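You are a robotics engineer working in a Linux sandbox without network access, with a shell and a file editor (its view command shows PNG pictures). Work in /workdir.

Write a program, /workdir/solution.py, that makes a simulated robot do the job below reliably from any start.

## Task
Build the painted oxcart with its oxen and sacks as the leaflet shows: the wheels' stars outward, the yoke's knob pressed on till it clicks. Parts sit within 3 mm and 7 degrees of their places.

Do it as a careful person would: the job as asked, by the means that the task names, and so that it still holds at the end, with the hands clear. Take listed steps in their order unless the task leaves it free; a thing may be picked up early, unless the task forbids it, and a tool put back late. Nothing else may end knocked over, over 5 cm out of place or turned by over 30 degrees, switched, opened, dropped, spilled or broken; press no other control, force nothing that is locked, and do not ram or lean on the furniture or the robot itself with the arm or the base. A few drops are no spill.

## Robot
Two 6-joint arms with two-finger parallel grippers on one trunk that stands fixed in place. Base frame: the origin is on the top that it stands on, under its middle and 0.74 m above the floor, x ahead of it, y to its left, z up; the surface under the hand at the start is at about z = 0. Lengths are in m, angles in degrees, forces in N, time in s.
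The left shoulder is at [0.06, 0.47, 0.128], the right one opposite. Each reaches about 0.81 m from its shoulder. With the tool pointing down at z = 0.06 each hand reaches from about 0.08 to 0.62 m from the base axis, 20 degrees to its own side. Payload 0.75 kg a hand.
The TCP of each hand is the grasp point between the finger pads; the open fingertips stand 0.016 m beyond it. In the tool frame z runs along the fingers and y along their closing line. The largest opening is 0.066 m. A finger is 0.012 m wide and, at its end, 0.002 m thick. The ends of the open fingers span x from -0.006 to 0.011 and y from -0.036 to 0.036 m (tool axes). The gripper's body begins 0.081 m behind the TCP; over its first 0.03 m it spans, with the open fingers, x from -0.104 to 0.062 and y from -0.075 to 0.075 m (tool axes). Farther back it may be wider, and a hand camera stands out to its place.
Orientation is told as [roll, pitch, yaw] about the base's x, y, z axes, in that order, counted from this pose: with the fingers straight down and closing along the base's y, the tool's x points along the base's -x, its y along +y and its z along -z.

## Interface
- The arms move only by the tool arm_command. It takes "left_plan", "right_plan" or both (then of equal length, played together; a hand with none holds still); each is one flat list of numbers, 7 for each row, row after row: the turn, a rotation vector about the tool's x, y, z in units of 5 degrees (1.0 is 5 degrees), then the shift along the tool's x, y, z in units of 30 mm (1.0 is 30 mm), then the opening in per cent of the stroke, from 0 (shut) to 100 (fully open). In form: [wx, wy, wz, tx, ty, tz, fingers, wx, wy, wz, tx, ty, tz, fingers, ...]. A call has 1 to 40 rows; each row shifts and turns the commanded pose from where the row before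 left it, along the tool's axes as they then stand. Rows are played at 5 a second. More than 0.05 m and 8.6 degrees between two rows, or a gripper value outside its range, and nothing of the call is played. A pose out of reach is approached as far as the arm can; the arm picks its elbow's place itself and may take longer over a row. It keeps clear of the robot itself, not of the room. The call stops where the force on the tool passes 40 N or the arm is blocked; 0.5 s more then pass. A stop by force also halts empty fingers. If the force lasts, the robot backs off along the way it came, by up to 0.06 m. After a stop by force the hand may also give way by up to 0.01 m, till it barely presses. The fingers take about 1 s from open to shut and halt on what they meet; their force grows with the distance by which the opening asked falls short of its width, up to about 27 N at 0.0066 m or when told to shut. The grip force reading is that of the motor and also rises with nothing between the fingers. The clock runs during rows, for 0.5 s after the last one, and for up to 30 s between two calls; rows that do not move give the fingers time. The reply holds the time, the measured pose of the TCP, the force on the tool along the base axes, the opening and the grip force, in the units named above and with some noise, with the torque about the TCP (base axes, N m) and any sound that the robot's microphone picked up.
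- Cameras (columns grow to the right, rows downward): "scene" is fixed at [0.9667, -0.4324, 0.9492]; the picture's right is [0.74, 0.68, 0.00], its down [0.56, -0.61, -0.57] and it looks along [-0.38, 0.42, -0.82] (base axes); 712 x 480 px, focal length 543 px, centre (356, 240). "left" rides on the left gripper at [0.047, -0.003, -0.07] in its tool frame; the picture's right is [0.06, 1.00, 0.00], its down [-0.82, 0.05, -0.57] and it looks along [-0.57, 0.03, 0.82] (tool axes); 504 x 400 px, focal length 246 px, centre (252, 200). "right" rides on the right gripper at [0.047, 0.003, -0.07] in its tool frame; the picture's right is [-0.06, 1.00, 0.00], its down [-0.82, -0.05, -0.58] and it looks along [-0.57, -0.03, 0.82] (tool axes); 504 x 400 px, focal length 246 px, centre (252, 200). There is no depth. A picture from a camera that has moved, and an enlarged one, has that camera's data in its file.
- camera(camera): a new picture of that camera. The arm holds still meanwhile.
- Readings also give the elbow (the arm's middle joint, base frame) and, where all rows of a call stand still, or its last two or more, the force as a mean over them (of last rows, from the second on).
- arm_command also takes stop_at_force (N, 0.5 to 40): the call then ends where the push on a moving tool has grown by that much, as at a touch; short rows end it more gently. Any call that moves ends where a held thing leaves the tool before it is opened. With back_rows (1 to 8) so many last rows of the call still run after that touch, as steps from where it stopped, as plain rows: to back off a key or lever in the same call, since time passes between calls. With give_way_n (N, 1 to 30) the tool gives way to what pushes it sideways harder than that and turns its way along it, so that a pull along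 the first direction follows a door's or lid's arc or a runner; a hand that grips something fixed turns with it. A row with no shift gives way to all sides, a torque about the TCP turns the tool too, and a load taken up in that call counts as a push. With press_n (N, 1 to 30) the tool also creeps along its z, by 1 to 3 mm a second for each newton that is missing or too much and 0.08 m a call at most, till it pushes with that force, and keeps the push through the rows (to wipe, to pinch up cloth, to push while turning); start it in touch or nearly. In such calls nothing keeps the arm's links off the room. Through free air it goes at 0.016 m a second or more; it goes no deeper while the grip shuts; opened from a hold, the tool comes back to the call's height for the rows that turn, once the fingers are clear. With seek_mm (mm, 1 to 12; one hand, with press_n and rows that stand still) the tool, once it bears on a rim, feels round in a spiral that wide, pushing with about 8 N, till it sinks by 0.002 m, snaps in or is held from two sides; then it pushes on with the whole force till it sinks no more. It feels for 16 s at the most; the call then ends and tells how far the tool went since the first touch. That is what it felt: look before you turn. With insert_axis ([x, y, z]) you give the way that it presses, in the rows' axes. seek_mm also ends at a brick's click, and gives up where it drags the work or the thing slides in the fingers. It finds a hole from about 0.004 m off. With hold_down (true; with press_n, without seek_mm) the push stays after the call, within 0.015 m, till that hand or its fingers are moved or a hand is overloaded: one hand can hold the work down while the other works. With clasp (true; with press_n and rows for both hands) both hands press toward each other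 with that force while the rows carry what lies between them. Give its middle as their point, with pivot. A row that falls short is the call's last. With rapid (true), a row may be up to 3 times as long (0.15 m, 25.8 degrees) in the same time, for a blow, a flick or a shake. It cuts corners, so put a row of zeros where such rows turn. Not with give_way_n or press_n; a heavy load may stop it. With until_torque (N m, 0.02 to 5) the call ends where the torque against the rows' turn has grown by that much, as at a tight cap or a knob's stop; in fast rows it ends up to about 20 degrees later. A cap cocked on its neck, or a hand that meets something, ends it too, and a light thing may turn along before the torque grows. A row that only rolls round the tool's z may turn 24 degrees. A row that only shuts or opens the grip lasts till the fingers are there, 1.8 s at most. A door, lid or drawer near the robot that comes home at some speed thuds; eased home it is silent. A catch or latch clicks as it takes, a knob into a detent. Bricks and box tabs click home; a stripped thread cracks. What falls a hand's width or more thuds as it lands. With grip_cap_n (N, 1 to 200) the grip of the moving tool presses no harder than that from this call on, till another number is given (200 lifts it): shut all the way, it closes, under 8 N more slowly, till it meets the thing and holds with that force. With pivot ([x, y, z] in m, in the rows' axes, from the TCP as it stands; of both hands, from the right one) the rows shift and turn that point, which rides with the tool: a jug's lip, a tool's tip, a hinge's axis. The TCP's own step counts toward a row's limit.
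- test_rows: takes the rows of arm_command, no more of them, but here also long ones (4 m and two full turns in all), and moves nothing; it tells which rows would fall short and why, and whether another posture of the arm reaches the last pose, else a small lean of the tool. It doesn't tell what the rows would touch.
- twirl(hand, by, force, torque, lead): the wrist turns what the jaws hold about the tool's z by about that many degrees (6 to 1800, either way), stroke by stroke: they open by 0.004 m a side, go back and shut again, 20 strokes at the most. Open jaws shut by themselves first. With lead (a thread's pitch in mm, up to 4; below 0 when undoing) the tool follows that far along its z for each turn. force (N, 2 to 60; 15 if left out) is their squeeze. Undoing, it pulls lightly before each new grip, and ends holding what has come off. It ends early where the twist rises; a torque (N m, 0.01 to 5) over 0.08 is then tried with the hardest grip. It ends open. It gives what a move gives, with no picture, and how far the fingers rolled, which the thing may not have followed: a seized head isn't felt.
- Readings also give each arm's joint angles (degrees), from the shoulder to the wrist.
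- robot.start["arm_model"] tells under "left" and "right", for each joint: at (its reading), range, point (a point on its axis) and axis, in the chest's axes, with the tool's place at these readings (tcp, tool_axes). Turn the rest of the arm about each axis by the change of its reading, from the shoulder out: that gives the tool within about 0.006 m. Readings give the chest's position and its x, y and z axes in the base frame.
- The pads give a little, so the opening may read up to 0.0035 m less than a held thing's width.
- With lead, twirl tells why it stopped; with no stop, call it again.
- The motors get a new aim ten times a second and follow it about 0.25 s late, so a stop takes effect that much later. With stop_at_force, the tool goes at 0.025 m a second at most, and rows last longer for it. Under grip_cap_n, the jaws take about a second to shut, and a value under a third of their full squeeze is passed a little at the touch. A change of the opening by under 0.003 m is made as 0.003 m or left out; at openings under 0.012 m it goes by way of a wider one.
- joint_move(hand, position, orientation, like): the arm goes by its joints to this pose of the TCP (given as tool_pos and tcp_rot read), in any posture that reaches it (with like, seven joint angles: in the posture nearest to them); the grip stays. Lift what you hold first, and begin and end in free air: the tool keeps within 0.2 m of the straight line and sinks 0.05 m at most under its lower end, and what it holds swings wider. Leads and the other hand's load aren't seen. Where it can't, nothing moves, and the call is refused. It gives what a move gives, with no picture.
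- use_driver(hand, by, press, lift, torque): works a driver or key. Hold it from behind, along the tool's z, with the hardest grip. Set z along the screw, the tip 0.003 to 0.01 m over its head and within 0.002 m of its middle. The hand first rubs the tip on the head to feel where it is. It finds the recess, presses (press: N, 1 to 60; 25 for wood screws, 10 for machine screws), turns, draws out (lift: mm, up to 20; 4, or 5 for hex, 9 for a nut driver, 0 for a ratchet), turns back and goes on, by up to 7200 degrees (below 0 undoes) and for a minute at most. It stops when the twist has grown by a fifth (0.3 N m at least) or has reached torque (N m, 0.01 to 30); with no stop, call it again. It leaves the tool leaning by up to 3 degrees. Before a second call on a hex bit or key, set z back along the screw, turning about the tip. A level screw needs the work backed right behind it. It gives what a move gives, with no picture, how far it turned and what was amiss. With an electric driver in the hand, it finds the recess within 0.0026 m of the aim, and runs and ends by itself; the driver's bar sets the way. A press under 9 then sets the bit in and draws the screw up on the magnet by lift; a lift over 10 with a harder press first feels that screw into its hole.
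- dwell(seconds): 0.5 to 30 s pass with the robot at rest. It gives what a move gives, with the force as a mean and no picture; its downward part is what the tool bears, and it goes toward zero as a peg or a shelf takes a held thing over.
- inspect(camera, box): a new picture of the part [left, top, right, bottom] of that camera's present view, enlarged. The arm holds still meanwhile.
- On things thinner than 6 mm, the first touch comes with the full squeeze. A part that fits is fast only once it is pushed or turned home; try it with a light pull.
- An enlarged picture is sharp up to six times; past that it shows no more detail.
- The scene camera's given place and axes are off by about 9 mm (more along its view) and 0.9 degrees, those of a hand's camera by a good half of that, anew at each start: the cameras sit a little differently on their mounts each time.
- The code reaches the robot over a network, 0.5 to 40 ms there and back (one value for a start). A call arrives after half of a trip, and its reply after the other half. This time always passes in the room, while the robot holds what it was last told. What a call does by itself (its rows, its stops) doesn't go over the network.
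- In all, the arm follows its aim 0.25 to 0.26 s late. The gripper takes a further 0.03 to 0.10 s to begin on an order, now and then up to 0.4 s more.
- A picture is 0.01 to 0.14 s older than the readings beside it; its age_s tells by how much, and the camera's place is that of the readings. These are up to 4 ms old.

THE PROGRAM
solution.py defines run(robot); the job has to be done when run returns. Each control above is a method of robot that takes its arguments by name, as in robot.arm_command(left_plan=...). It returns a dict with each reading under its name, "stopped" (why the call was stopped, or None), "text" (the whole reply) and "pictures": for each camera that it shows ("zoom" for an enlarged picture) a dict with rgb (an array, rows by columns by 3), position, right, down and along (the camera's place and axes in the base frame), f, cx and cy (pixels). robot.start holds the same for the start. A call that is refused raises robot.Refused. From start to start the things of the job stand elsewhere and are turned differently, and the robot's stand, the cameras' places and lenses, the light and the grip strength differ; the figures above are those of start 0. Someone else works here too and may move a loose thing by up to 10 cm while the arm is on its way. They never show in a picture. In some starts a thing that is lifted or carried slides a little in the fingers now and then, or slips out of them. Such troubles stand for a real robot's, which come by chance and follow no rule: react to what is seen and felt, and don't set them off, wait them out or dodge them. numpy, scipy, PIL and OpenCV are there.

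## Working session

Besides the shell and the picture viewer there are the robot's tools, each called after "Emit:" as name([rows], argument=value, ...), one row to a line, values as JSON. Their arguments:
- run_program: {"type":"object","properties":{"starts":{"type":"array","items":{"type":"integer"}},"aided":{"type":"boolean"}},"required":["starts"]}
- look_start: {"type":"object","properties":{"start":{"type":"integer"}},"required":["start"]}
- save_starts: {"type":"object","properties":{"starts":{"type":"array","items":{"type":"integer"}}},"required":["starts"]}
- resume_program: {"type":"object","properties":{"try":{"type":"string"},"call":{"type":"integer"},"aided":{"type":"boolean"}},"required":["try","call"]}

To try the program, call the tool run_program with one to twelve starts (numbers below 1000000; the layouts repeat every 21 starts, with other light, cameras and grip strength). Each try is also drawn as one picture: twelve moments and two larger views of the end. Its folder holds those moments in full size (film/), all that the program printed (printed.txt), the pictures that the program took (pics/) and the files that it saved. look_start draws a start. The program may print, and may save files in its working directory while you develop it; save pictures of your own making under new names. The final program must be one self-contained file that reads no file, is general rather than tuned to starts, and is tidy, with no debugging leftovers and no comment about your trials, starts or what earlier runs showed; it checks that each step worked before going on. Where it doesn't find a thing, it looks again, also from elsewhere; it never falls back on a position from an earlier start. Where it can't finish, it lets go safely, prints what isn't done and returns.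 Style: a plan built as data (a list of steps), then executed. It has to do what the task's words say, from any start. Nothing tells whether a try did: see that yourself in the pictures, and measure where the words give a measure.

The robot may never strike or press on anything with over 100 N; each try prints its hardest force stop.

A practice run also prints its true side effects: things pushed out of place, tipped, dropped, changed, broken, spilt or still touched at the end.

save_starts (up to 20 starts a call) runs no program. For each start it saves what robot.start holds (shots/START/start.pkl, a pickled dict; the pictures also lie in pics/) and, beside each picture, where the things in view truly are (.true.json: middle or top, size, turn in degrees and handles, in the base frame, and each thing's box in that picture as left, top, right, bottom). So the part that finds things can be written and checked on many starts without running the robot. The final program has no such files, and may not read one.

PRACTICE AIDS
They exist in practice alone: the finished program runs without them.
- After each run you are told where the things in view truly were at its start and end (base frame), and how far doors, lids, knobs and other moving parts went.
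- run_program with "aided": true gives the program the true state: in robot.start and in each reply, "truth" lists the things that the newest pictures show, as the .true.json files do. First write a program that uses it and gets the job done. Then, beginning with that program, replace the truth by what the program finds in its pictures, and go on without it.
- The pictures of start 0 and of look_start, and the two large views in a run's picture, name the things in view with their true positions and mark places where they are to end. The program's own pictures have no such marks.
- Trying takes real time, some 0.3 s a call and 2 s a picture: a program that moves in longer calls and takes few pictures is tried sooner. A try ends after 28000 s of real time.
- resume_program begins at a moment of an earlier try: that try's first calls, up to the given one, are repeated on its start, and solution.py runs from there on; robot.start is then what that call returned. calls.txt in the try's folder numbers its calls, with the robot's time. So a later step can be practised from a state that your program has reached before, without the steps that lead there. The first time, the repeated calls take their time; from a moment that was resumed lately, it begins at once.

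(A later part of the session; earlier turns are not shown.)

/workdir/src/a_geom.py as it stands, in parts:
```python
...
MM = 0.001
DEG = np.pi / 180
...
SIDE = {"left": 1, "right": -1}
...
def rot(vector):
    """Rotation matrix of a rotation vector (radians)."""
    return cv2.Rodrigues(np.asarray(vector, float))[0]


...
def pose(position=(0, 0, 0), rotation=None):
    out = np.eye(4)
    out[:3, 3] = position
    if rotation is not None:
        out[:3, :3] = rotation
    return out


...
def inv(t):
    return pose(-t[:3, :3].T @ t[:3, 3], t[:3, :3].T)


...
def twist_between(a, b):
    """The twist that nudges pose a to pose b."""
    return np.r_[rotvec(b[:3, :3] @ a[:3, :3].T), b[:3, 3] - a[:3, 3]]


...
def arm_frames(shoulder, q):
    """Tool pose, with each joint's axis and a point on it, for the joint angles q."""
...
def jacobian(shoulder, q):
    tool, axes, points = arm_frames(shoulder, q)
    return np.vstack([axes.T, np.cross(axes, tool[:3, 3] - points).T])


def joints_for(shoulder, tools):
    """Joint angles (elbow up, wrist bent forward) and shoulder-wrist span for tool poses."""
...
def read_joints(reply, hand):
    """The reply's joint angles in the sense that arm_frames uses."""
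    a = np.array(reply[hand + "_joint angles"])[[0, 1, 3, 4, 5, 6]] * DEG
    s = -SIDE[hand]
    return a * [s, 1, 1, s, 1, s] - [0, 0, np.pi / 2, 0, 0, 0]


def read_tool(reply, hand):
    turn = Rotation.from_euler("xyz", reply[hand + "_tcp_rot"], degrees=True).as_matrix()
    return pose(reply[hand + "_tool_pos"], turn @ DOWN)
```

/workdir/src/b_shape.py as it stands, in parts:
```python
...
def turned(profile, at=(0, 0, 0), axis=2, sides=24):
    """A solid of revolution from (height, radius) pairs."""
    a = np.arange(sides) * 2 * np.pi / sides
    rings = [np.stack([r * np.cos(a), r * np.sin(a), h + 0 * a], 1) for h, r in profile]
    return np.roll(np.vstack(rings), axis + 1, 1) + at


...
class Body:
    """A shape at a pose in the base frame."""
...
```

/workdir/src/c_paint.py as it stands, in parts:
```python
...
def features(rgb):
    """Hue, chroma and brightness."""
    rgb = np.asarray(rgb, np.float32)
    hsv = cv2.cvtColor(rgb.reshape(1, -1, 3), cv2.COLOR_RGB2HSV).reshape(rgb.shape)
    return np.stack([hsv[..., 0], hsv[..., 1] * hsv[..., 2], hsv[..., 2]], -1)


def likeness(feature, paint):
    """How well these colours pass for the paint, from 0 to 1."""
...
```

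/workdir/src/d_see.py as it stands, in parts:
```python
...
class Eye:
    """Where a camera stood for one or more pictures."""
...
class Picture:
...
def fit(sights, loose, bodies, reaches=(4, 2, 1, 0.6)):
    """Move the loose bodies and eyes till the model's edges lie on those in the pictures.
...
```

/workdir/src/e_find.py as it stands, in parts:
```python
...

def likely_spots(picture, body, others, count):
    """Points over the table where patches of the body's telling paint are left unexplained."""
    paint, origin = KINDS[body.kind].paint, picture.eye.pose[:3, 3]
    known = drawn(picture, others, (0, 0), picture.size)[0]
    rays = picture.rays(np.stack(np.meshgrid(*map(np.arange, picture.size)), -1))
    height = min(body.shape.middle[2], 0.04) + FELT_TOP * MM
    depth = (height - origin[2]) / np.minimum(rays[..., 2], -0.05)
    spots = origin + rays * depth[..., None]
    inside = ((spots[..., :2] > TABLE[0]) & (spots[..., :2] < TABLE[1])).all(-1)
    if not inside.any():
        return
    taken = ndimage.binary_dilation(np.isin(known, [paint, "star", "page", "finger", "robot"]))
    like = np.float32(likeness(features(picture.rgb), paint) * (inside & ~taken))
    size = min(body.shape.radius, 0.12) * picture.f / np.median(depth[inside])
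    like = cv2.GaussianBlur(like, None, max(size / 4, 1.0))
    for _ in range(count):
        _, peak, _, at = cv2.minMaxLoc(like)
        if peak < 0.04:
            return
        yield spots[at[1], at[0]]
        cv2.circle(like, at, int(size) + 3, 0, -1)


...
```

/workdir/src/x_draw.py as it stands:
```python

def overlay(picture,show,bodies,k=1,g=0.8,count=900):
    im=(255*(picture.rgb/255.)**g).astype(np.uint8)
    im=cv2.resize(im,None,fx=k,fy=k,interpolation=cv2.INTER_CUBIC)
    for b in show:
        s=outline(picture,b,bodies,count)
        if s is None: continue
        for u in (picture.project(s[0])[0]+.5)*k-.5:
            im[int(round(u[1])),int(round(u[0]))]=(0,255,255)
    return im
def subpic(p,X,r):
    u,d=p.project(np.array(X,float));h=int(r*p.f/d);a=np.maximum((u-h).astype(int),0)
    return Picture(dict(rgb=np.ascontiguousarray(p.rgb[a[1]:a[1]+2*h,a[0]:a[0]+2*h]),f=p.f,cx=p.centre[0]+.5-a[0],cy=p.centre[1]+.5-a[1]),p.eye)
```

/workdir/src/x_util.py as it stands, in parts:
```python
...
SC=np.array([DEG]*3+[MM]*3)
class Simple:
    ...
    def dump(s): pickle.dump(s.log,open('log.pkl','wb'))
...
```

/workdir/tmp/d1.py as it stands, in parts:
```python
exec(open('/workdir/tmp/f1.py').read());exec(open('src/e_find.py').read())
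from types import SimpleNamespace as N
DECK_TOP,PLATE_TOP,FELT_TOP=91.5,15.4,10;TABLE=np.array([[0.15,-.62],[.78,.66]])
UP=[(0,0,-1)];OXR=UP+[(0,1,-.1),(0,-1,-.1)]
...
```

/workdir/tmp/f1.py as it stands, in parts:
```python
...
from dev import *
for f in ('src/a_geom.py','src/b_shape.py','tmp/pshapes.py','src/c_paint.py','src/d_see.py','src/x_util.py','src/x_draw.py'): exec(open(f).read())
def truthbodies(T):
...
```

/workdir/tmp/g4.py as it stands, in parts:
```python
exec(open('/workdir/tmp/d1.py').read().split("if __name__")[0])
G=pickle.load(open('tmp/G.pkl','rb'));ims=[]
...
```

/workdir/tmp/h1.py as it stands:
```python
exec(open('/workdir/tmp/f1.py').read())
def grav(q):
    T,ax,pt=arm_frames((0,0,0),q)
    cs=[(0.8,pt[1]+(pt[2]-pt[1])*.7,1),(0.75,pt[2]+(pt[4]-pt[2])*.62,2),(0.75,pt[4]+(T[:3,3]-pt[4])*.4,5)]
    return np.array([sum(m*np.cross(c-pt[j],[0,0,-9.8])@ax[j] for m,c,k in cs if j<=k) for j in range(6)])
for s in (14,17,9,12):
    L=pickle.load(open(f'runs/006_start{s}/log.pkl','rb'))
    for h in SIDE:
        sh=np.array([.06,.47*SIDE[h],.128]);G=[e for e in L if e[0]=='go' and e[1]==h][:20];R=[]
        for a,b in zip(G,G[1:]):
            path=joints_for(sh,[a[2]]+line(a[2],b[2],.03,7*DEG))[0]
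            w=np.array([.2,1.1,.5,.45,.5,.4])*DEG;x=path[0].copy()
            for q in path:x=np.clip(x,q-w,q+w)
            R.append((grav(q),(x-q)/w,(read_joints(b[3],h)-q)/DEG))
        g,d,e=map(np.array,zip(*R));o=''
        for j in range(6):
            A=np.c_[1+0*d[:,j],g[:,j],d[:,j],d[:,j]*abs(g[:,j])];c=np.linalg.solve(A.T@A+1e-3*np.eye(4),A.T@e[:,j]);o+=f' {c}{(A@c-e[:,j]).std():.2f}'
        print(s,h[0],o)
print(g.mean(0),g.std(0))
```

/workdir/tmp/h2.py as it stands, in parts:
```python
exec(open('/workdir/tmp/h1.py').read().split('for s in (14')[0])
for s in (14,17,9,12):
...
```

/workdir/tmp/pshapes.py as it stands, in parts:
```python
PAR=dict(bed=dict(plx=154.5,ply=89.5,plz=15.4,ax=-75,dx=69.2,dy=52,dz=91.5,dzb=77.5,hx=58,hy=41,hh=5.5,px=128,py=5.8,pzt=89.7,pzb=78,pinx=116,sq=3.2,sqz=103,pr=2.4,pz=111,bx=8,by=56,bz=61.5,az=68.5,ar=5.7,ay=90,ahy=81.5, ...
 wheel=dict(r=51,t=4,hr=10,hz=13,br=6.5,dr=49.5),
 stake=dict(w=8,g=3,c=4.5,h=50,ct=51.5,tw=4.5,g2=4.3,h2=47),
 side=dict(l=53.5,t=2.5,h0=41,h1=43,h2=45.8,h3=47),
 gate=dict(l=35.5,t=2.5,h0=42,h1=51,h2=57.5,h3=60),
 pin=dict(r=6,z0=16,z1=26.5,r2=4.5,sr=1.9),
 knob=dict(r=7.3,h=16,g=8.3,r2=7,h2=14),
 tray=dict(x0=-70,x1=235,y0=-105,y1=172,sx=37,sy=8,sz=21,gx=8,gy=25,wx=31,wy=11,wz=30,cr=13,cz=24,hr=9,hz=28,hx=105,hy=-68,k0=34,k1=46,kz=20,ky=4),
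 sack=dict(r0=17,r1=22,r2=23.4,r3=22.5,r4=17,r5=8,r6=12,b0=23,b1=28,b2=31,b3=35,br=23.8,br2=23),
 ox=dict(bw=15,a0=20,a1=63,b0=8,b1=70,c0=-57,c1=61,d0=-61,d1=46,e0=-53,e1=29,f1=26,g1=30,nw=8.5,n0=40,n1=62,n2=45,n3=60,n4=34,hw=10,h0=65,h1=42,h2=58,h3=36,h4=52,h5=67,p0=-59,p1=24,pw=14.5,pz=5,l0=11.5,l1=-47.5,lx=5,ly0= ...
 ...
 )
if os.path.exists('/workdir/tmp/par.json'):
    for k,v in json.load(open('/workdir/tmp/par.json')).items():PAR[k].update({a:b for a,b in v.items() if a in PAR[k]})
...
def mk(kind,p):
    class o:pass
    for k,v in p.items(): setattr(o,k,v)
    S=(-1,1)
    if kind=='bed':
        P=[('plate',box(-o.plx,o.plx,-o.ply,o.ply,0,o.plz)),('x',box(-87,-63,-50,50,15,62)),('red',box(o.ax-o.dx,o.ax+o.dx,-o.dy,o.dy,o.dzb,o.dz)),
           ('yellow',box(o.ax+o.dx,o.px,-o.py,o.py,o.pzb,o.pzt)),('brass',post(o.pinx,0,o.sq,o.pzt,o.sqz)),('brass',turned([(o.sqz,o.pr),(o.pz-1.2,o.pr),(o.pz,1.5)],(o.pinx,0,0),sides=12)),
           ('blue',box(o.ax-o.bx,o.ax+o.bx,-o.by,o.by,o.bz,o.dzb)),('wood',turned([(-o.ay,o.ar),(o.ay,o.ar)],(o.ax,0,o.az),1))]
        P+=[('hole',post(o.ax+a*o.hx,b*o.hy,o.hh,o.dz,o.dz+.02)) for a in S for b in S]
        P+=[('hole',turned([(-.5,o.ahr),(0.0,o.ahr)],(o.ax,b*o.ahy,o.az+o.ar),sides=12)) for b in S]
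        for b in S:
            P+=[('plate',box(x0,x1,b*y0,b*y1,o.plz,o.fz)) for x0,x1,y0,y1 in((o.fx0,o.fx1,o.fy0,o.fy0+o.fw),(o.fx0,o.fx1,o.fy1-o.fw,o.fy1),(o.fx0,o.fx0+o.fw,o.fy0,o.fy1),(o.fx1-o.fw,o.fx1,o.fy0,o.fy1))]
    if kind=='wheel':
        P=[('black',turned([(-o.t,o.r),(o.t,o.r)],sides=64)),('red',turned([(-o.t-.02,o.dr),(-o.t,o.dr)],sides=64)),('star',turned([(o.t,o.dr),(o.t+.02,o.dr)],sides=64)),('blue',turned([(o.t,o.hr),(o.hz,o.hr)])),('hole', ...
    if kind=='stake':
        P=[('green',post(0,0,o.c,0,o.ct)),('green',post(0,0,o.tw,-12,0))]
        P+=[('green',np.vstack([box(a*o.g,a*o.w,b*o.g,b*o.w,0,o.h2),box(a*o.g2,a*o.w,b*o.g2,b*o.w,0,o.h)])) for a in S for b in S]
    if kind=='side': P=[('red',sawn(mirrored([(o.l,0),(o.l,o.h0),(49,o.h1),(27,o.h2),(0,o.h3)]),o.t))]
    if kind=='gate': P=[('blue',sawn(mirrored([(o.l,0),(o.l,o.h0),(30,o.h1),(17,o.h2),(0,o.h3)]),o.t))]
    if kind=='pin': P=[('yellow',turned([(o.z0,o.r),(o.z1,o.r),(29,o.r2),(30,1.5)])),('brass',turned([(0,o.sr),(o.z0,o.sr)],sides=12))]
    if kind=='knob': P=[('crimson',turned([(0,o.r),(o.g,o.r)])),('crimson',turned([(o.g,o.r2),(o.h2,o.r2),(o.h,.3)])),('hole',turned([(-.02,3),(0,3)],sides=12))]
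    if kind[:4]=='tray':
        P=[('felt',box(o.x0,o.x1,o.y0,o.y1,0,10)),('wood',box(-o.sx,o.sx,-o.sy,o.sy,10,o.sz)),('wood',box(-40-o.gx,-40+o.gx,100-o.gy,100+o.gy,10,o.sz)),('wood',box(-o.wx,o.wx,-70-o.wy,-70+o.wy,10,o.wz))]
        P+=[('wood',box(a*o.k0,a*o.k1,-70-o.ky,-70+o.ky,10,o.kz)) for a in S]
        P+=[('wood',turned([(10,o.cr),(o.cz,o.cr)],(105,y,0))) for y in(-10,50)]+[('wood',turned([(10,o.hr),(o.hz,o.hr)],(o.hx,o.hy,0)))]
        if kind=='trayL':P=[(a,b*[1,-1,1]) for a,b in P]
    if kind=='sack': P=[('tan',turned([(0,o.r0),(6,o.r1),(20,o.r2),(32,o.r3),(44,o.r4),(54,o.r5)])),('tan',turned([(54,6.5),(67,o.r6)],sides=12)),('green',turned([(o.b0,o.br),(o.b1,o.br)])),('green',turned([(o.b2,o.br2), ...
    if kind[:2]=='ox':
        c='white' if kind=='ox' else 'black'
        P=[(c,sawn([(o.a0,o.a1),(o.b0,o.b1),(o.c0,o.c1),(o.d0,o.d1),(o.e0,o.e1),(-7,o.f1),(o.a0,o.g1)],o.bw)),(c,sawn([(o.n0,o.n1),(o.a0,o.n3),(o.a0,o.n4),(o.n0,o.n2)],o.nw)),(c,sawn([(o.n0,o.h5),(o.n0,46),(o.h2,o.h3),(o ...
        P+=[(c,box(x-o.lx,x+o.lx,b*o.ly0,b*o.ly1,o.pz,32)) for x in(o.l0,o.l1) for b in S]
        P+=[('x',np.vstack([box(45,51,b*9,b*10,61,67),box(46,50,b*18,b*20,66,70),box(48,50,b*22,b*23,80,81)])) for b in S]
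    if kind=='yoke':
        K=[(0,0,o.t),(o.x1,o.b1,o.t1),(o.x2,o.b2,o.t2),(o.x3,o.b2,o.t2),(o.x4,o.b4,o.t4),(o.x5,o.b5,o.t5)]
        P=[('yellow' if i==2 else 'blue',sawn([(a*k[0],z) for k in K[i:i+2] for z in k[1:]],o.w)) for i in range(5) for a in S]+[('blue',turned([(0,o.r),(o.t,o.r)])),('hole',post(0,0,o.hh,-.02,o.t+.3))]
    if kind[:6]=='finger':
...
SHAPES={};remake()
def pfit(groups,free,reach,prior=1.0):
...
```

View /workdir/tmp/m1.png

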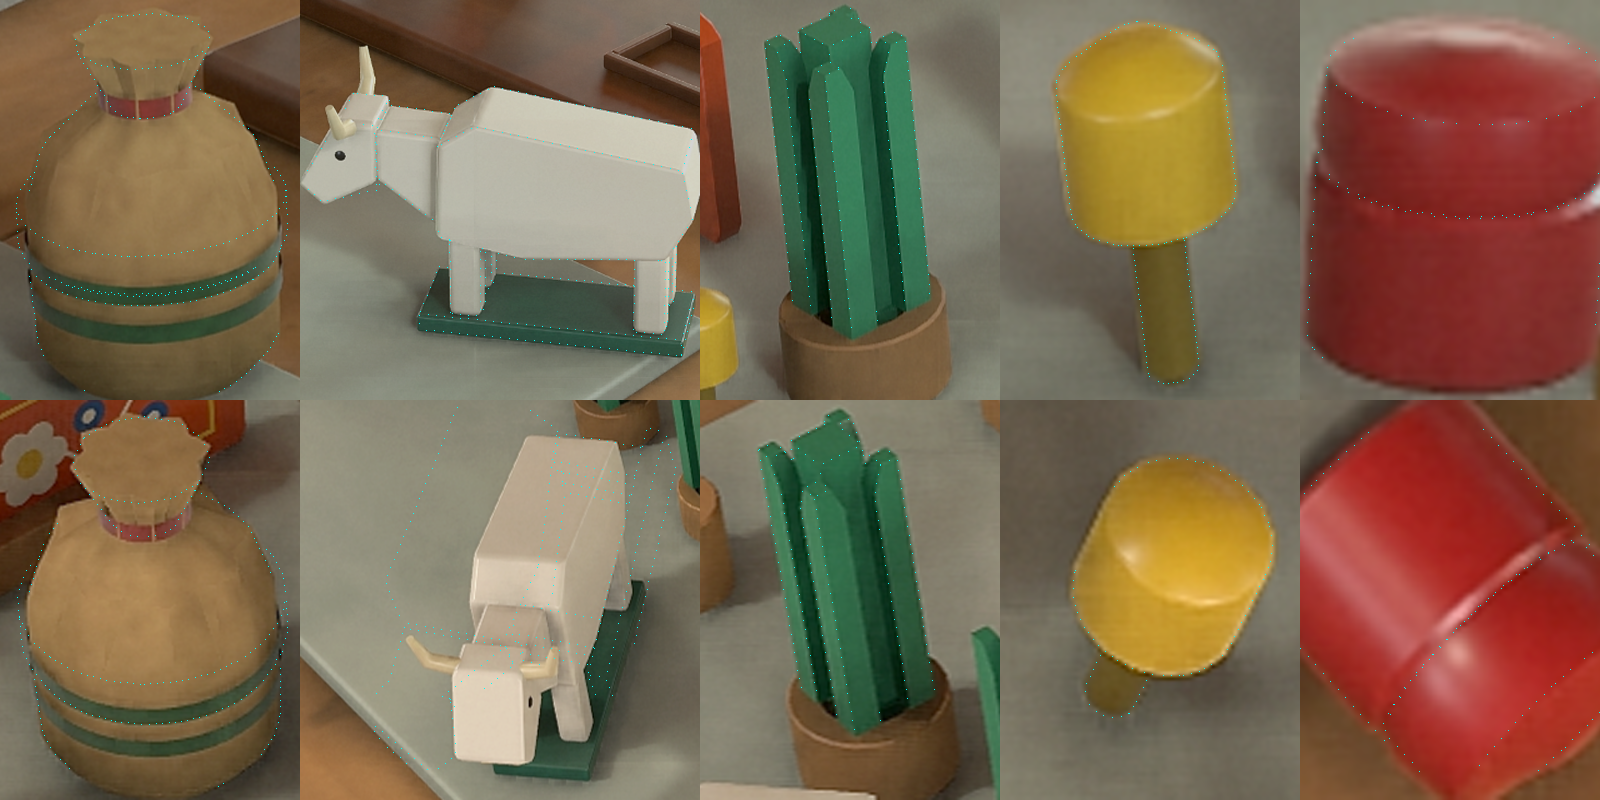

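```bash
cd /workdir && export OMP_NUM_THREADS=1; python3 - <<'E'
import json
s=open('tmp/pshapes.py').read()
a=s.index("    if kind=='sack'");b=s.index("    if kind[:2]=='ox'")
s=s[:a]+"""    if kind=='sack': P=[('tan',turned([(0,o.r0),(6,o.r1),(20,o.br-.2),(32,o.r3),(44,o.r4),(54,o.r5)])),('tan',turned([(54,6),(o.h,o.r6)],sides=12)),('green',turned([(o.b0,o.br),(o.b1,o.br)])),('green',turned([(o.b2,o.br),(o.b3,o.br)])),('crimson',turned([(o.t0,o.tr),(o.t1,o.tr)],sides=12))]
"""+s[b:]
s=s.replace("br=23.8,br2=23","br=23.8,h=67.5,t0=54,t1=57,tr=8")
s=s.replace("turned([(o.g,o.r2),(o.h2,o.r2),(o.h,.3)])","turned([(o.g,o.r3),(o.h2,o.r2),(o.h,.3)])").replace("g=8.3,r2=7,","g=8.3,r3=7.4,r2=7,")
s=s.replace("('wood',box(a*o.k0,a*o.k1,-70-o.ky,-70+o.ky,10,o.kz))","('x',box(a*30,a*42,-75,-65,10,20))").replace(",k0=34,k1=46,kz=20,ky=4","").replace("('x',box(-87,-63,-50,50,15,62))","('x',box(-87,-63,-12,12,15,62))")
open('tmp/pshapes.py','w').write(s)
P=json.load(open('tmp/par.json'));P['sack']=dict(r0=18,r1=22.5,r3=23,r4=18.5,r5=8,r6=12.5,b0=16,b1=20,b2=24,b3=28,br=23.8);P['knob'].update(h=16.3,h2=14.6,g=9);json.dump(P,open('tmp/par.json','w'))
s=open('src/e_find.py').read()
s=s.replace('''    like = np.float32(likeness(features(picture.rgb), paint) * (inside & ~taken))
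    size = min(body.shape.radius, 0.12) * picture.f / np.median(depth[inside])
    like = cv2.GaussianBlur(like, None, max(size / 4, 1.0))
''','''    size = min(body.shape.radius, 0.12) * picture.f / np.median(depth[inside])
    feature = features(picture.rgb)
    like = likeness(feature, paint) * (inside & ~taken) / (1 + commonness(picture.rgb, inside) / size ** 2)
    like = cv2.GaussianBlur(np.float32(like), None, max(size / 4, 1.0))
''').replace('''def likely_spots(''','''def commonness(rgb, region):
    """For each pixel, how many pixels of the region have nearly its colour."""
    light = np.log(rgb + 16.0)
    tone = np.stack([light[..., 1] / 0.15, (light[..., 0] - light[..., 1]) / 0.06 + 48,
                     (light[..., 1] - light[..., 2]) / 0.08 + 48], -1).astype(int) @ [10000, 100, 1]
    return np.bincount(tone[region], minlength=tone.max() + 1)[tone]


def likely_spots(''')
open('src/e_find.py','w').write(s)
s=open('tmp/d1.py').read().replace('[[0.15,-.62]','[[0.24,-.62]');open('tmp/d1.py','w').write(s)
E
cat > tmp/g5.py <<'E'
exec(open('/workdir/tmp/d1.py').read().split("if __name__")[0])
G=pickle.load(open('tmp/G.pkl','rb'));H=[];ks=('sack','knob','ox','oxB')
for SS,lo,B in G:
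    for b in B:b.shape=SHAPES[b.kind]
    a,_=fit([x for x in SS if x[1].kind in ks],{B[0]:(B[0].pose,[.01]*6)},B,(1,));bad=[b for (p,b),v in a.items() if b.kind[:2]=='ox' and v[0]<.45 and p.eye is SS[0][0].eye]
    S=[x for x in SS if x[1].kind in ks and x[1] not in bad];H.append((S,{k:v for k,v in lo.items() if getattr(k,'kind','') in ks},B))
free=[(k,a) for k in('sack','knob','ox') for a in PAR[k]]
for r in (3,2,2,1.5,1,1,.7):sd,ag=pfit(H,free,r,1.);print(round(ag,3),end=' ')
for kk in ks[:3]:print(kk,' '.join(f'{a}={PAR[k][a]:.2f}'+('?' if s>.3 else '') for (k,a),s in zip(free,sd) if k==kk))
json.dump(PAR,open('tmp/par.json','w'))
for SS,lo,B in G:
    print([np.r_[(inv(B[1+(i>7)].pose)@B[i].pose)[:2,3]/MM].round(0).tolist() for i in range(3,13)],(inv(B[0].pose)@B[13].pose)[:3,3],np.arccos(B[13].pose[2,2])/DEG)
E
python3 tmp/g5.py; (python3 tmp/d1.py 004_start0 006_start9 006_start14 006_start17 & python3 tmp/d1.py 009_start21 004_start3 004_start18 006_start12; wait) | sed 's/racked\[[^]]*\]//'
```

```text
0.541 0.609 0.621 0.65 0.68 0.679 0.68 sack r0=18.28 r1=23.07 r2=23.40? r3=23.95 r4=20.80 r5=8.84? r6=12.93 b0=15.79 b1=19.58 b2=23.67 b3=27.34? br=23.80 h=67.59 t0=54.71? t1=58.63? tr=8.64?
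knob r=7.64 h=16.83? g=10.11 r3=7.46 r2=7.31 h2=15.27
ox bw=13.43 a0=18.73 a1=65.37? b0=6.82? b1=73.50 c0=-56.62 c1=64.77 d0=-60.24 d1=48.45? e0=-52.55? e1=33.17? f1=28.57 g1=33.77? nw=8.25 n0=39.12 n1=66.25? n2=49.67? n3=65.58? n4=33.84? hw=9.71 h0=63.45 h1=46.05? h2=56.77? h3=40.05? h4=50.89 h5=68.72 p0=-57.94 p1=25.08 pw=14.44 pz=5.68 l0=10.71 l1=-47.38 lx=4.81 ly0=4.61 ly1=12.28
[[1.0, -0.0], [-40.0, 100.0], [0.0, -69.0], [105.0, -10.0], [105.0, 50.0], [0.0, 0.0], [-40.0, -100.0], [-0.0, 69.0], [105.0, 10.0], [105.0, -50.0]] [-0.2  -0.04  0.01] 4.348346354979962
[[-0.0, -0.0], [-40.0, 100.0], [-1.0, -69.0], [105.0, -10.0], [105.0, 50.0], [-0.0, -0.0], [-40.0, -101.0], [-0.0, 70.0], [106.0, 9.0], [106.0, -52.0]] [-0.23 -0.02  0.01] 4.352002778988839
[[0.0, -0.0], [-40.0, 100.0], [-0.0, -70.0], [105.0, -10.0], [105.0, 50.0], [1.0, 0.0], [-40.0, -100.0], [1.0, 69.0], [105.0, 10.0], [105.0, -50.0]] [-0.22  0.03  0.01] 4.166519767844692
[[0.0, -0.0], [-40.0, 100.0], [0.0, -69.0], [105.0, -10.0], [105.0, 50.0], [8.0, -0.0], [-40.0, -100.0], [-0.0, 70.0], [105.0, 9.0], [111.0, -48.0]] [-0.22  0.02  0.01] 4.278976153946036
[[0.0, -0.0], [-40.0, 100.0], [0.0, -69.0], [105.0, -10.0], [105.0, 50.0], [0.0, -0.0], [-40.0, -100.0], [1.0, 69.0], [105.0, 10.0], [105.0, -50.0]] [ 0.18 -0.13  0.01] 4.2223249641494665
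[[-0.0, -0.0], [-40.0, 100.0], [-0.0, -70.0], [105.0, -10.0], [105.0, 50.0], [0.0, -0.0], [-40.0, -100.0], [1.0, 69.0], [105.0, 10.0], [105.0, -50.0]] [-0.2  -0.05  0.01] 4.149226070410497
[[-0.0, -0.0], [-40.0, 100.0], [-0.0, -69.0], [105.0, -10.0], [105.0, 50.0], [0.0, -0.0], [-39.0, -100.0], [1.0, 69.0], [105.0, 10.0], [105.0, -50.0]] [-0.18  0.13  0.01] 4.299502667900237
[[-0.0, -0.0], [-40.0, 100.0], [-0.0, -70.0], [105.0, -10.0], [105.0, 50.0], [0.0, 0.0], [-40.0, -100.0], [0.0, 69.0], [105.0, 10.0], [105.0, -50.0]] [-0.21 -0.03  0.01] 4.26252770118532
runs/004_start0  bed[0.73]1/3 tray[0.69]1/3 trayL[0.54]0/3  leaflet[0.99]5/-11 ox[0.88]0/13 oxB[0.83]0/6 yoke[0.96]1/7 sack[0.63]90/-1 sack[0.48 0.04 0.04 0.02 0.03]0/10 pin[0.83]0/11 pin[0.92]1/10 knob[0.91]1/9
runs/006_start9  bed[0.74]0/-0 tray[0.43]0/-1 trayL[0.67]1/-4  leaflet[0.99]4/-11 ox[0.16 0.83]1/12 oxB[0.92]0/8 yoke[0.85]0/9 sack[0.63]0/9 sack[0.76]1/12 pin[1.]1/14 pin[0.  0.7]1/10 knob[0.98]1/11
runs/006_start14  bed[0.85]1/1 tray[0.5]1/1 trayL[0.64]0/2  leaflet[1.]4/-12 ox[0.91]0/8 oxB[0.93]1/8 yoke[0.94]0/11 sack[0.71]0/11 sack[0.72]0/9 pin[1.]0/11 pin[0.95]3/9 knob[0.92]86/3
runs/006_start17  bed[0.78]1/2 tray[0.55]0/-0 trayL[0.7]1/-1  leaflet[1.]4/-9 ox[0.81]0/13 oxB[0.9]0/5 yoke[0.98]0/9 sack[0.67]0/10 sack[0.8]1/13 pin[1.]1/14 pin[0.86]4/-0 knob[0.98]86/1
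runs/009_start21  bed[0.64]2/-14 tray[0.5]1/-9 trayL[0.59]1/-5  leaflet[1.]4/-10 ox[0.88]0/8 oxB[0.9]1/9 yoke[0.85]0/11 sack[0.69]89/4 sack[0.7]1/12 pin[1.]1/10 pin[0.99]1/12 knob[0.98]1/12
runs/004_start3  bed[0.7]1/-4 tray[0.38]1/-3 trayL[0.58]0/-1  leaflet[1.]4/-10 ox[0.88]0/10 oxB[0.54 0.   0.   0.01 0.  ]91/-7 yoke[0.99]0/8 sack[0.56]1/10 sack[0.28 0.01 0.03 0.04 0.06]6/7 pin[1.]1/11 pin[0. 0. 0. 0. 0.] knob[0.91]1/8
runs/004_start18  bed[0.44]1/2 tray[0.49]0/-5 trayL[0.24]0/1  leaflet[0.85]4/-8 ox[0.74]0/11 oxB[0.62]3/8 yoke[0.93]0/10 sack[0.74]0/10 sack[0.61]1/14 pin[0.95]5/10 pin[0.87]1/9 knob[0.23 0.25 0.94]7/9
runs/006_start12  bed[0.71]1/-3 tray[0.73]1/-5 trayL[0.37]0/4  leaflet[1.]4/-9 ox[0.88]0/11 oxB[0.6]1/5 yoke[0.98]0/10 sack[0.69]85/3 sack[0.79]0/10 pin[1.]2/13 pin[0.38 0.48 0.45 0.84]5/10 knob[0.8]87/3
```

```bash
cd /workdir && export OMP_NUM_THREADS=1
cat > tmp/k1.py <<'E'
exec(open('/workdir/tmp/f1.py').read());exec(open('tmp/h1.py').read().split('\n',1)[1].split('for s in (14')[0])
OUT=pickle.load(open('tmp/cal.pkl','rb'));G=pickle.load(open('tmp/G.pkl','rb'));R={}
F=[Body('f','finger',pose((0,.033,0))),Body('f','fingerL',pose((0,-.033,0)))]
for s,gi in((12,3),(14,4),(17,5),(9,6)):
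    B=[b for b in G[gi][2] if b.kind not in('leaflet','ox','oxB')]
    for b in B:b.shape=SHAPES[b.kind]
    W=B[0].pose@inv(OUT[s]['B'][0][2])
    for hand in SIDE:
        H=[h for h in OUT[s]['H'] if h[0]==hand and h[1]>.4]
        if len(H)<8:continue
        n=inv(read_tool(H[0][2],hand))@H[0][3];M=Eye(n);fit([(Picture(h[6][0],M),f) for h in H[:4] for f in F],{M:(n,[.5,.5,.5,6,6,6])},F,(8,6,4,3,2,1,.6));o=[]
        for h in H:
            e=Eye(W@h[4]);ps=[Picture(x,e) for x in h[6]];f=[Body('f',b.kind,e.pose@inv(M.pose)@b.pose) for b in F]
            a,c=fit([(p,b) for p in ps for b in B],{e:(e.pose,[1,1,1,3,3,3])},B+f,(2,1))
            o.append((read_tool(h[2],hand),read_joints(h[2],hand),e.pose@inv(M.pose),c[e],np.array(h[2][hand+'_wrist_force']),np.array(h[2][hand+'_torque'])))
        R[s,hand]=o;print(s,hand,len(o),np.median([np.sqrt(np.diag(x[3]))/SC for x in o],0))
pickle.dump(R,open('tmp/arm.pkl','wb'))
E
cat > tmp/k2.py <<'E'
exec(open('/workdir/tmp/f1.py').read());exec(open('tmp/h1.py').read().split('\n',1)[1].split('for s in (14')[0])
R=pickle.load(open('tmp/arm.pkl','rb'))
for (s,hand),o in R.items():
    sh=np.array([.06,.47*SIDE[hand],.128])
    def model(x,th):
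        q=joints_for(sh,x[0])[0];tau=jacobian(sh,q).T@np.r_[x[5],x[4]];g=grav(q)
        return pose(th[6:9]*MM,rot(np.r_[th[9:11],0]*DEG))@arm_frames(sh,q+(th[:6]+th[17:23]*(g-[0,5.8,3.7,0,0,0])+th[23:29]*tau+th[29:35]*np.tanh(g/.02))*DEG)[0]@pose(th[11:14]*MM,rot(th[14:17]*DEG))
    for name,ex in(('off',[1e-4]*18),('sag',[.1,.2,.3,2,2,.1]+[1e-4]*12),('dir',[.1,.2,.3,2,2,.1]+[.1,.05,.05,.5,.5,.5]+[1e-4]*6),('play',[.1,.2,.3,2,2,.1]+[.1,.05,.05,.5,.5,.5]+[1e-4]*3+[.4,.4,1e-4])):
        sd=np.array([2.5]*6+[12]*3+[.3]*2+[2]*3+[.6]*3+ex);th=np.zeros(35);w=np.tile([1/.2]*3+[1/.5]*3,len(o))
        for it in range(4):
            r=lambda t:np.hstack([twist_between(model(x,t),x[2])/SC for x in o]);r0=r(th);J=np.array([(r0-r(th+1e-3*e))/1e-3 for e in np.eye(35)]).T
            ww=w/np.sqrt(1+(it>1)*np.repeat(((r0*w).reshape(-1,6)**2).mean(1),6)/4);A=J*ww[:,None];Hh=A.T@A+np.diag(sd**-2);th+=np.linalg.solve(Hh,A.T@(r0*ww)-th/sd**2)
        r0=r(th);P=A@np.linalg.solve(Hh,A.T);loo=np.array([np.linalg.solve(np.eye(6)-P[i:i+6,i:i+6],(r0*ww)[i:i+6])/ww[i:i+6] for i in range(0,len(r0),6)])
        print(s,hand[0],name,np.median(abs(loo),0)*1.48,*( (th[:9].round(1),th[18:22],th[23:29],th[32:34]) if name=='play' else ()))
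E
python3 tmp/k1.py; python3 tmp/k2.py
```

```text
12 left 14 [0.07 0.12 0.05 0.46 0.34 0.39]
12 right 15 [0.07 0.11 0.05 0.45 0.28 0.32]
14 left 14 [0.06 0.11 0.05 0.59 0.31 0.39]
14 right 14 [0.06 0.09 0.04 0.39 0.26 0.31]
9 left 14 [0.07 0.11 0.05 0.42 0.28 0.38]
9 right 18 [0.06 0.09 0.04 0.44 0.29 0.37]
12 l off [0.29 0.39 0.29 1.34 1.18 1.43]
12 l sag [0.29 0.42 0.27 1.41 1.22 1.36]
12 l dir [0.28 0.4  0.27 1.45 1.51 1.36]
12 l play [0.33 0.47 0.27 1.33 1.41 1.39] [ 0.4  0.1 -0.3 -0.2 -0.4  1.   0.8  3.8 -0.6] [-0.04  0.12  0.93 -0.27] [ 0.    0.06 -0.02  0.35  0.02 -0.03] [-0.12 -0.01]
12 r off [0.22 0.35 0.22 1.35 1.41 0.92]
12 r sag [0.21 0.34 0.23 1.45 1.56 0.97]
12 r dir [0.19 0.42 0.16 1.01 1.25 1.37]
12 r play [0.17 0.39 0.2  0.99 1.19 1.42] [ 1.5  0.2  0.2 -2.9  1.5  2.3 14.8  1.8  0.5] [-0.   -0.05  0.21  1.25] [-0.14 -0.03  0.    0.06  0.03 -0.05] [ 0.03 -0.1 ]
14 l off [0.2  0.19 0.24 1.11 0.94 0.48]
14 l sag [0.31 0.2  0.22 0.92 0.51 0.83]
14 l dir [0.32 0.22 0.23 0.94 0.54 1.06]
14 l play [0.39 0.21 0.22 0.83 0.65 1.08] [  1.1   1.2  -0.8  -1.1   0.9   2.3   1.  -10.5   0.5] [-0.13 -0.07 -0.81 -0.09] [-0.02  0.01  0.01 -0.11 -0.02  0.12] [-0.08  0.05]
14 r off [0.15 0.11 0.15 0.74 0.72 0.48]
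14 r sag [0.2  0.14 0.16 0.68 0.59 0.6 ]
14 r dir [0.16 0.14 0.15 0.98 0.78 0.53]
14 r play [0.17 0.16 0.17 0.87 0.76 0.58] [  0.2  -0.2  -0.7   3.5  -1.   -1.1  10.1 -19.7   1.7] [-0.05  0.    0.52 -0.06] [ 0.03 -0.    0.01 -0.3   0.01 -0.13] [-0.03  0.14]
9 l off [0.21 0.36 0.27 1.72 1.38 1.08]
9 l sag [0.28 0.35 0.23 1.82 1.14 0.99]
9 l dir [0.32 0.41 0.24 2.08 1.05 1.09]
9 l play [0.44 0.5  0.24 1.84 1.5  1.11] [  0.2   0.5  -1.2  -0.6   1.   -1.5   4.  -10.2  -9.4] [-0.09 -0.18 -1.32 -0.94] [-0.05 -0.05  0.02 -0.09 -0.04 -0.07] [-0.17 -0.1 ]
9 r off [0.12 0.12 0.07 0.67 0.62 0.9 ]
9 r sag [0.18 0.14 0.07 0.64 0.69 1.08]
9 r dir [0.18 0.17 0.1  0.67 0.68 1.24]
9 r play [0.18 0.14 0.1  0.67 0.82 1.2 ] [  0.2   0.6  -0.2  -0.5  -1.3  -1.2   2.8 -10.8   0.8] [-0.02  0.25 -0.18  0.12] [-0.04 -0.    0.01  0.02 -0.02 -0.03] [-0.01 -0.07]
```

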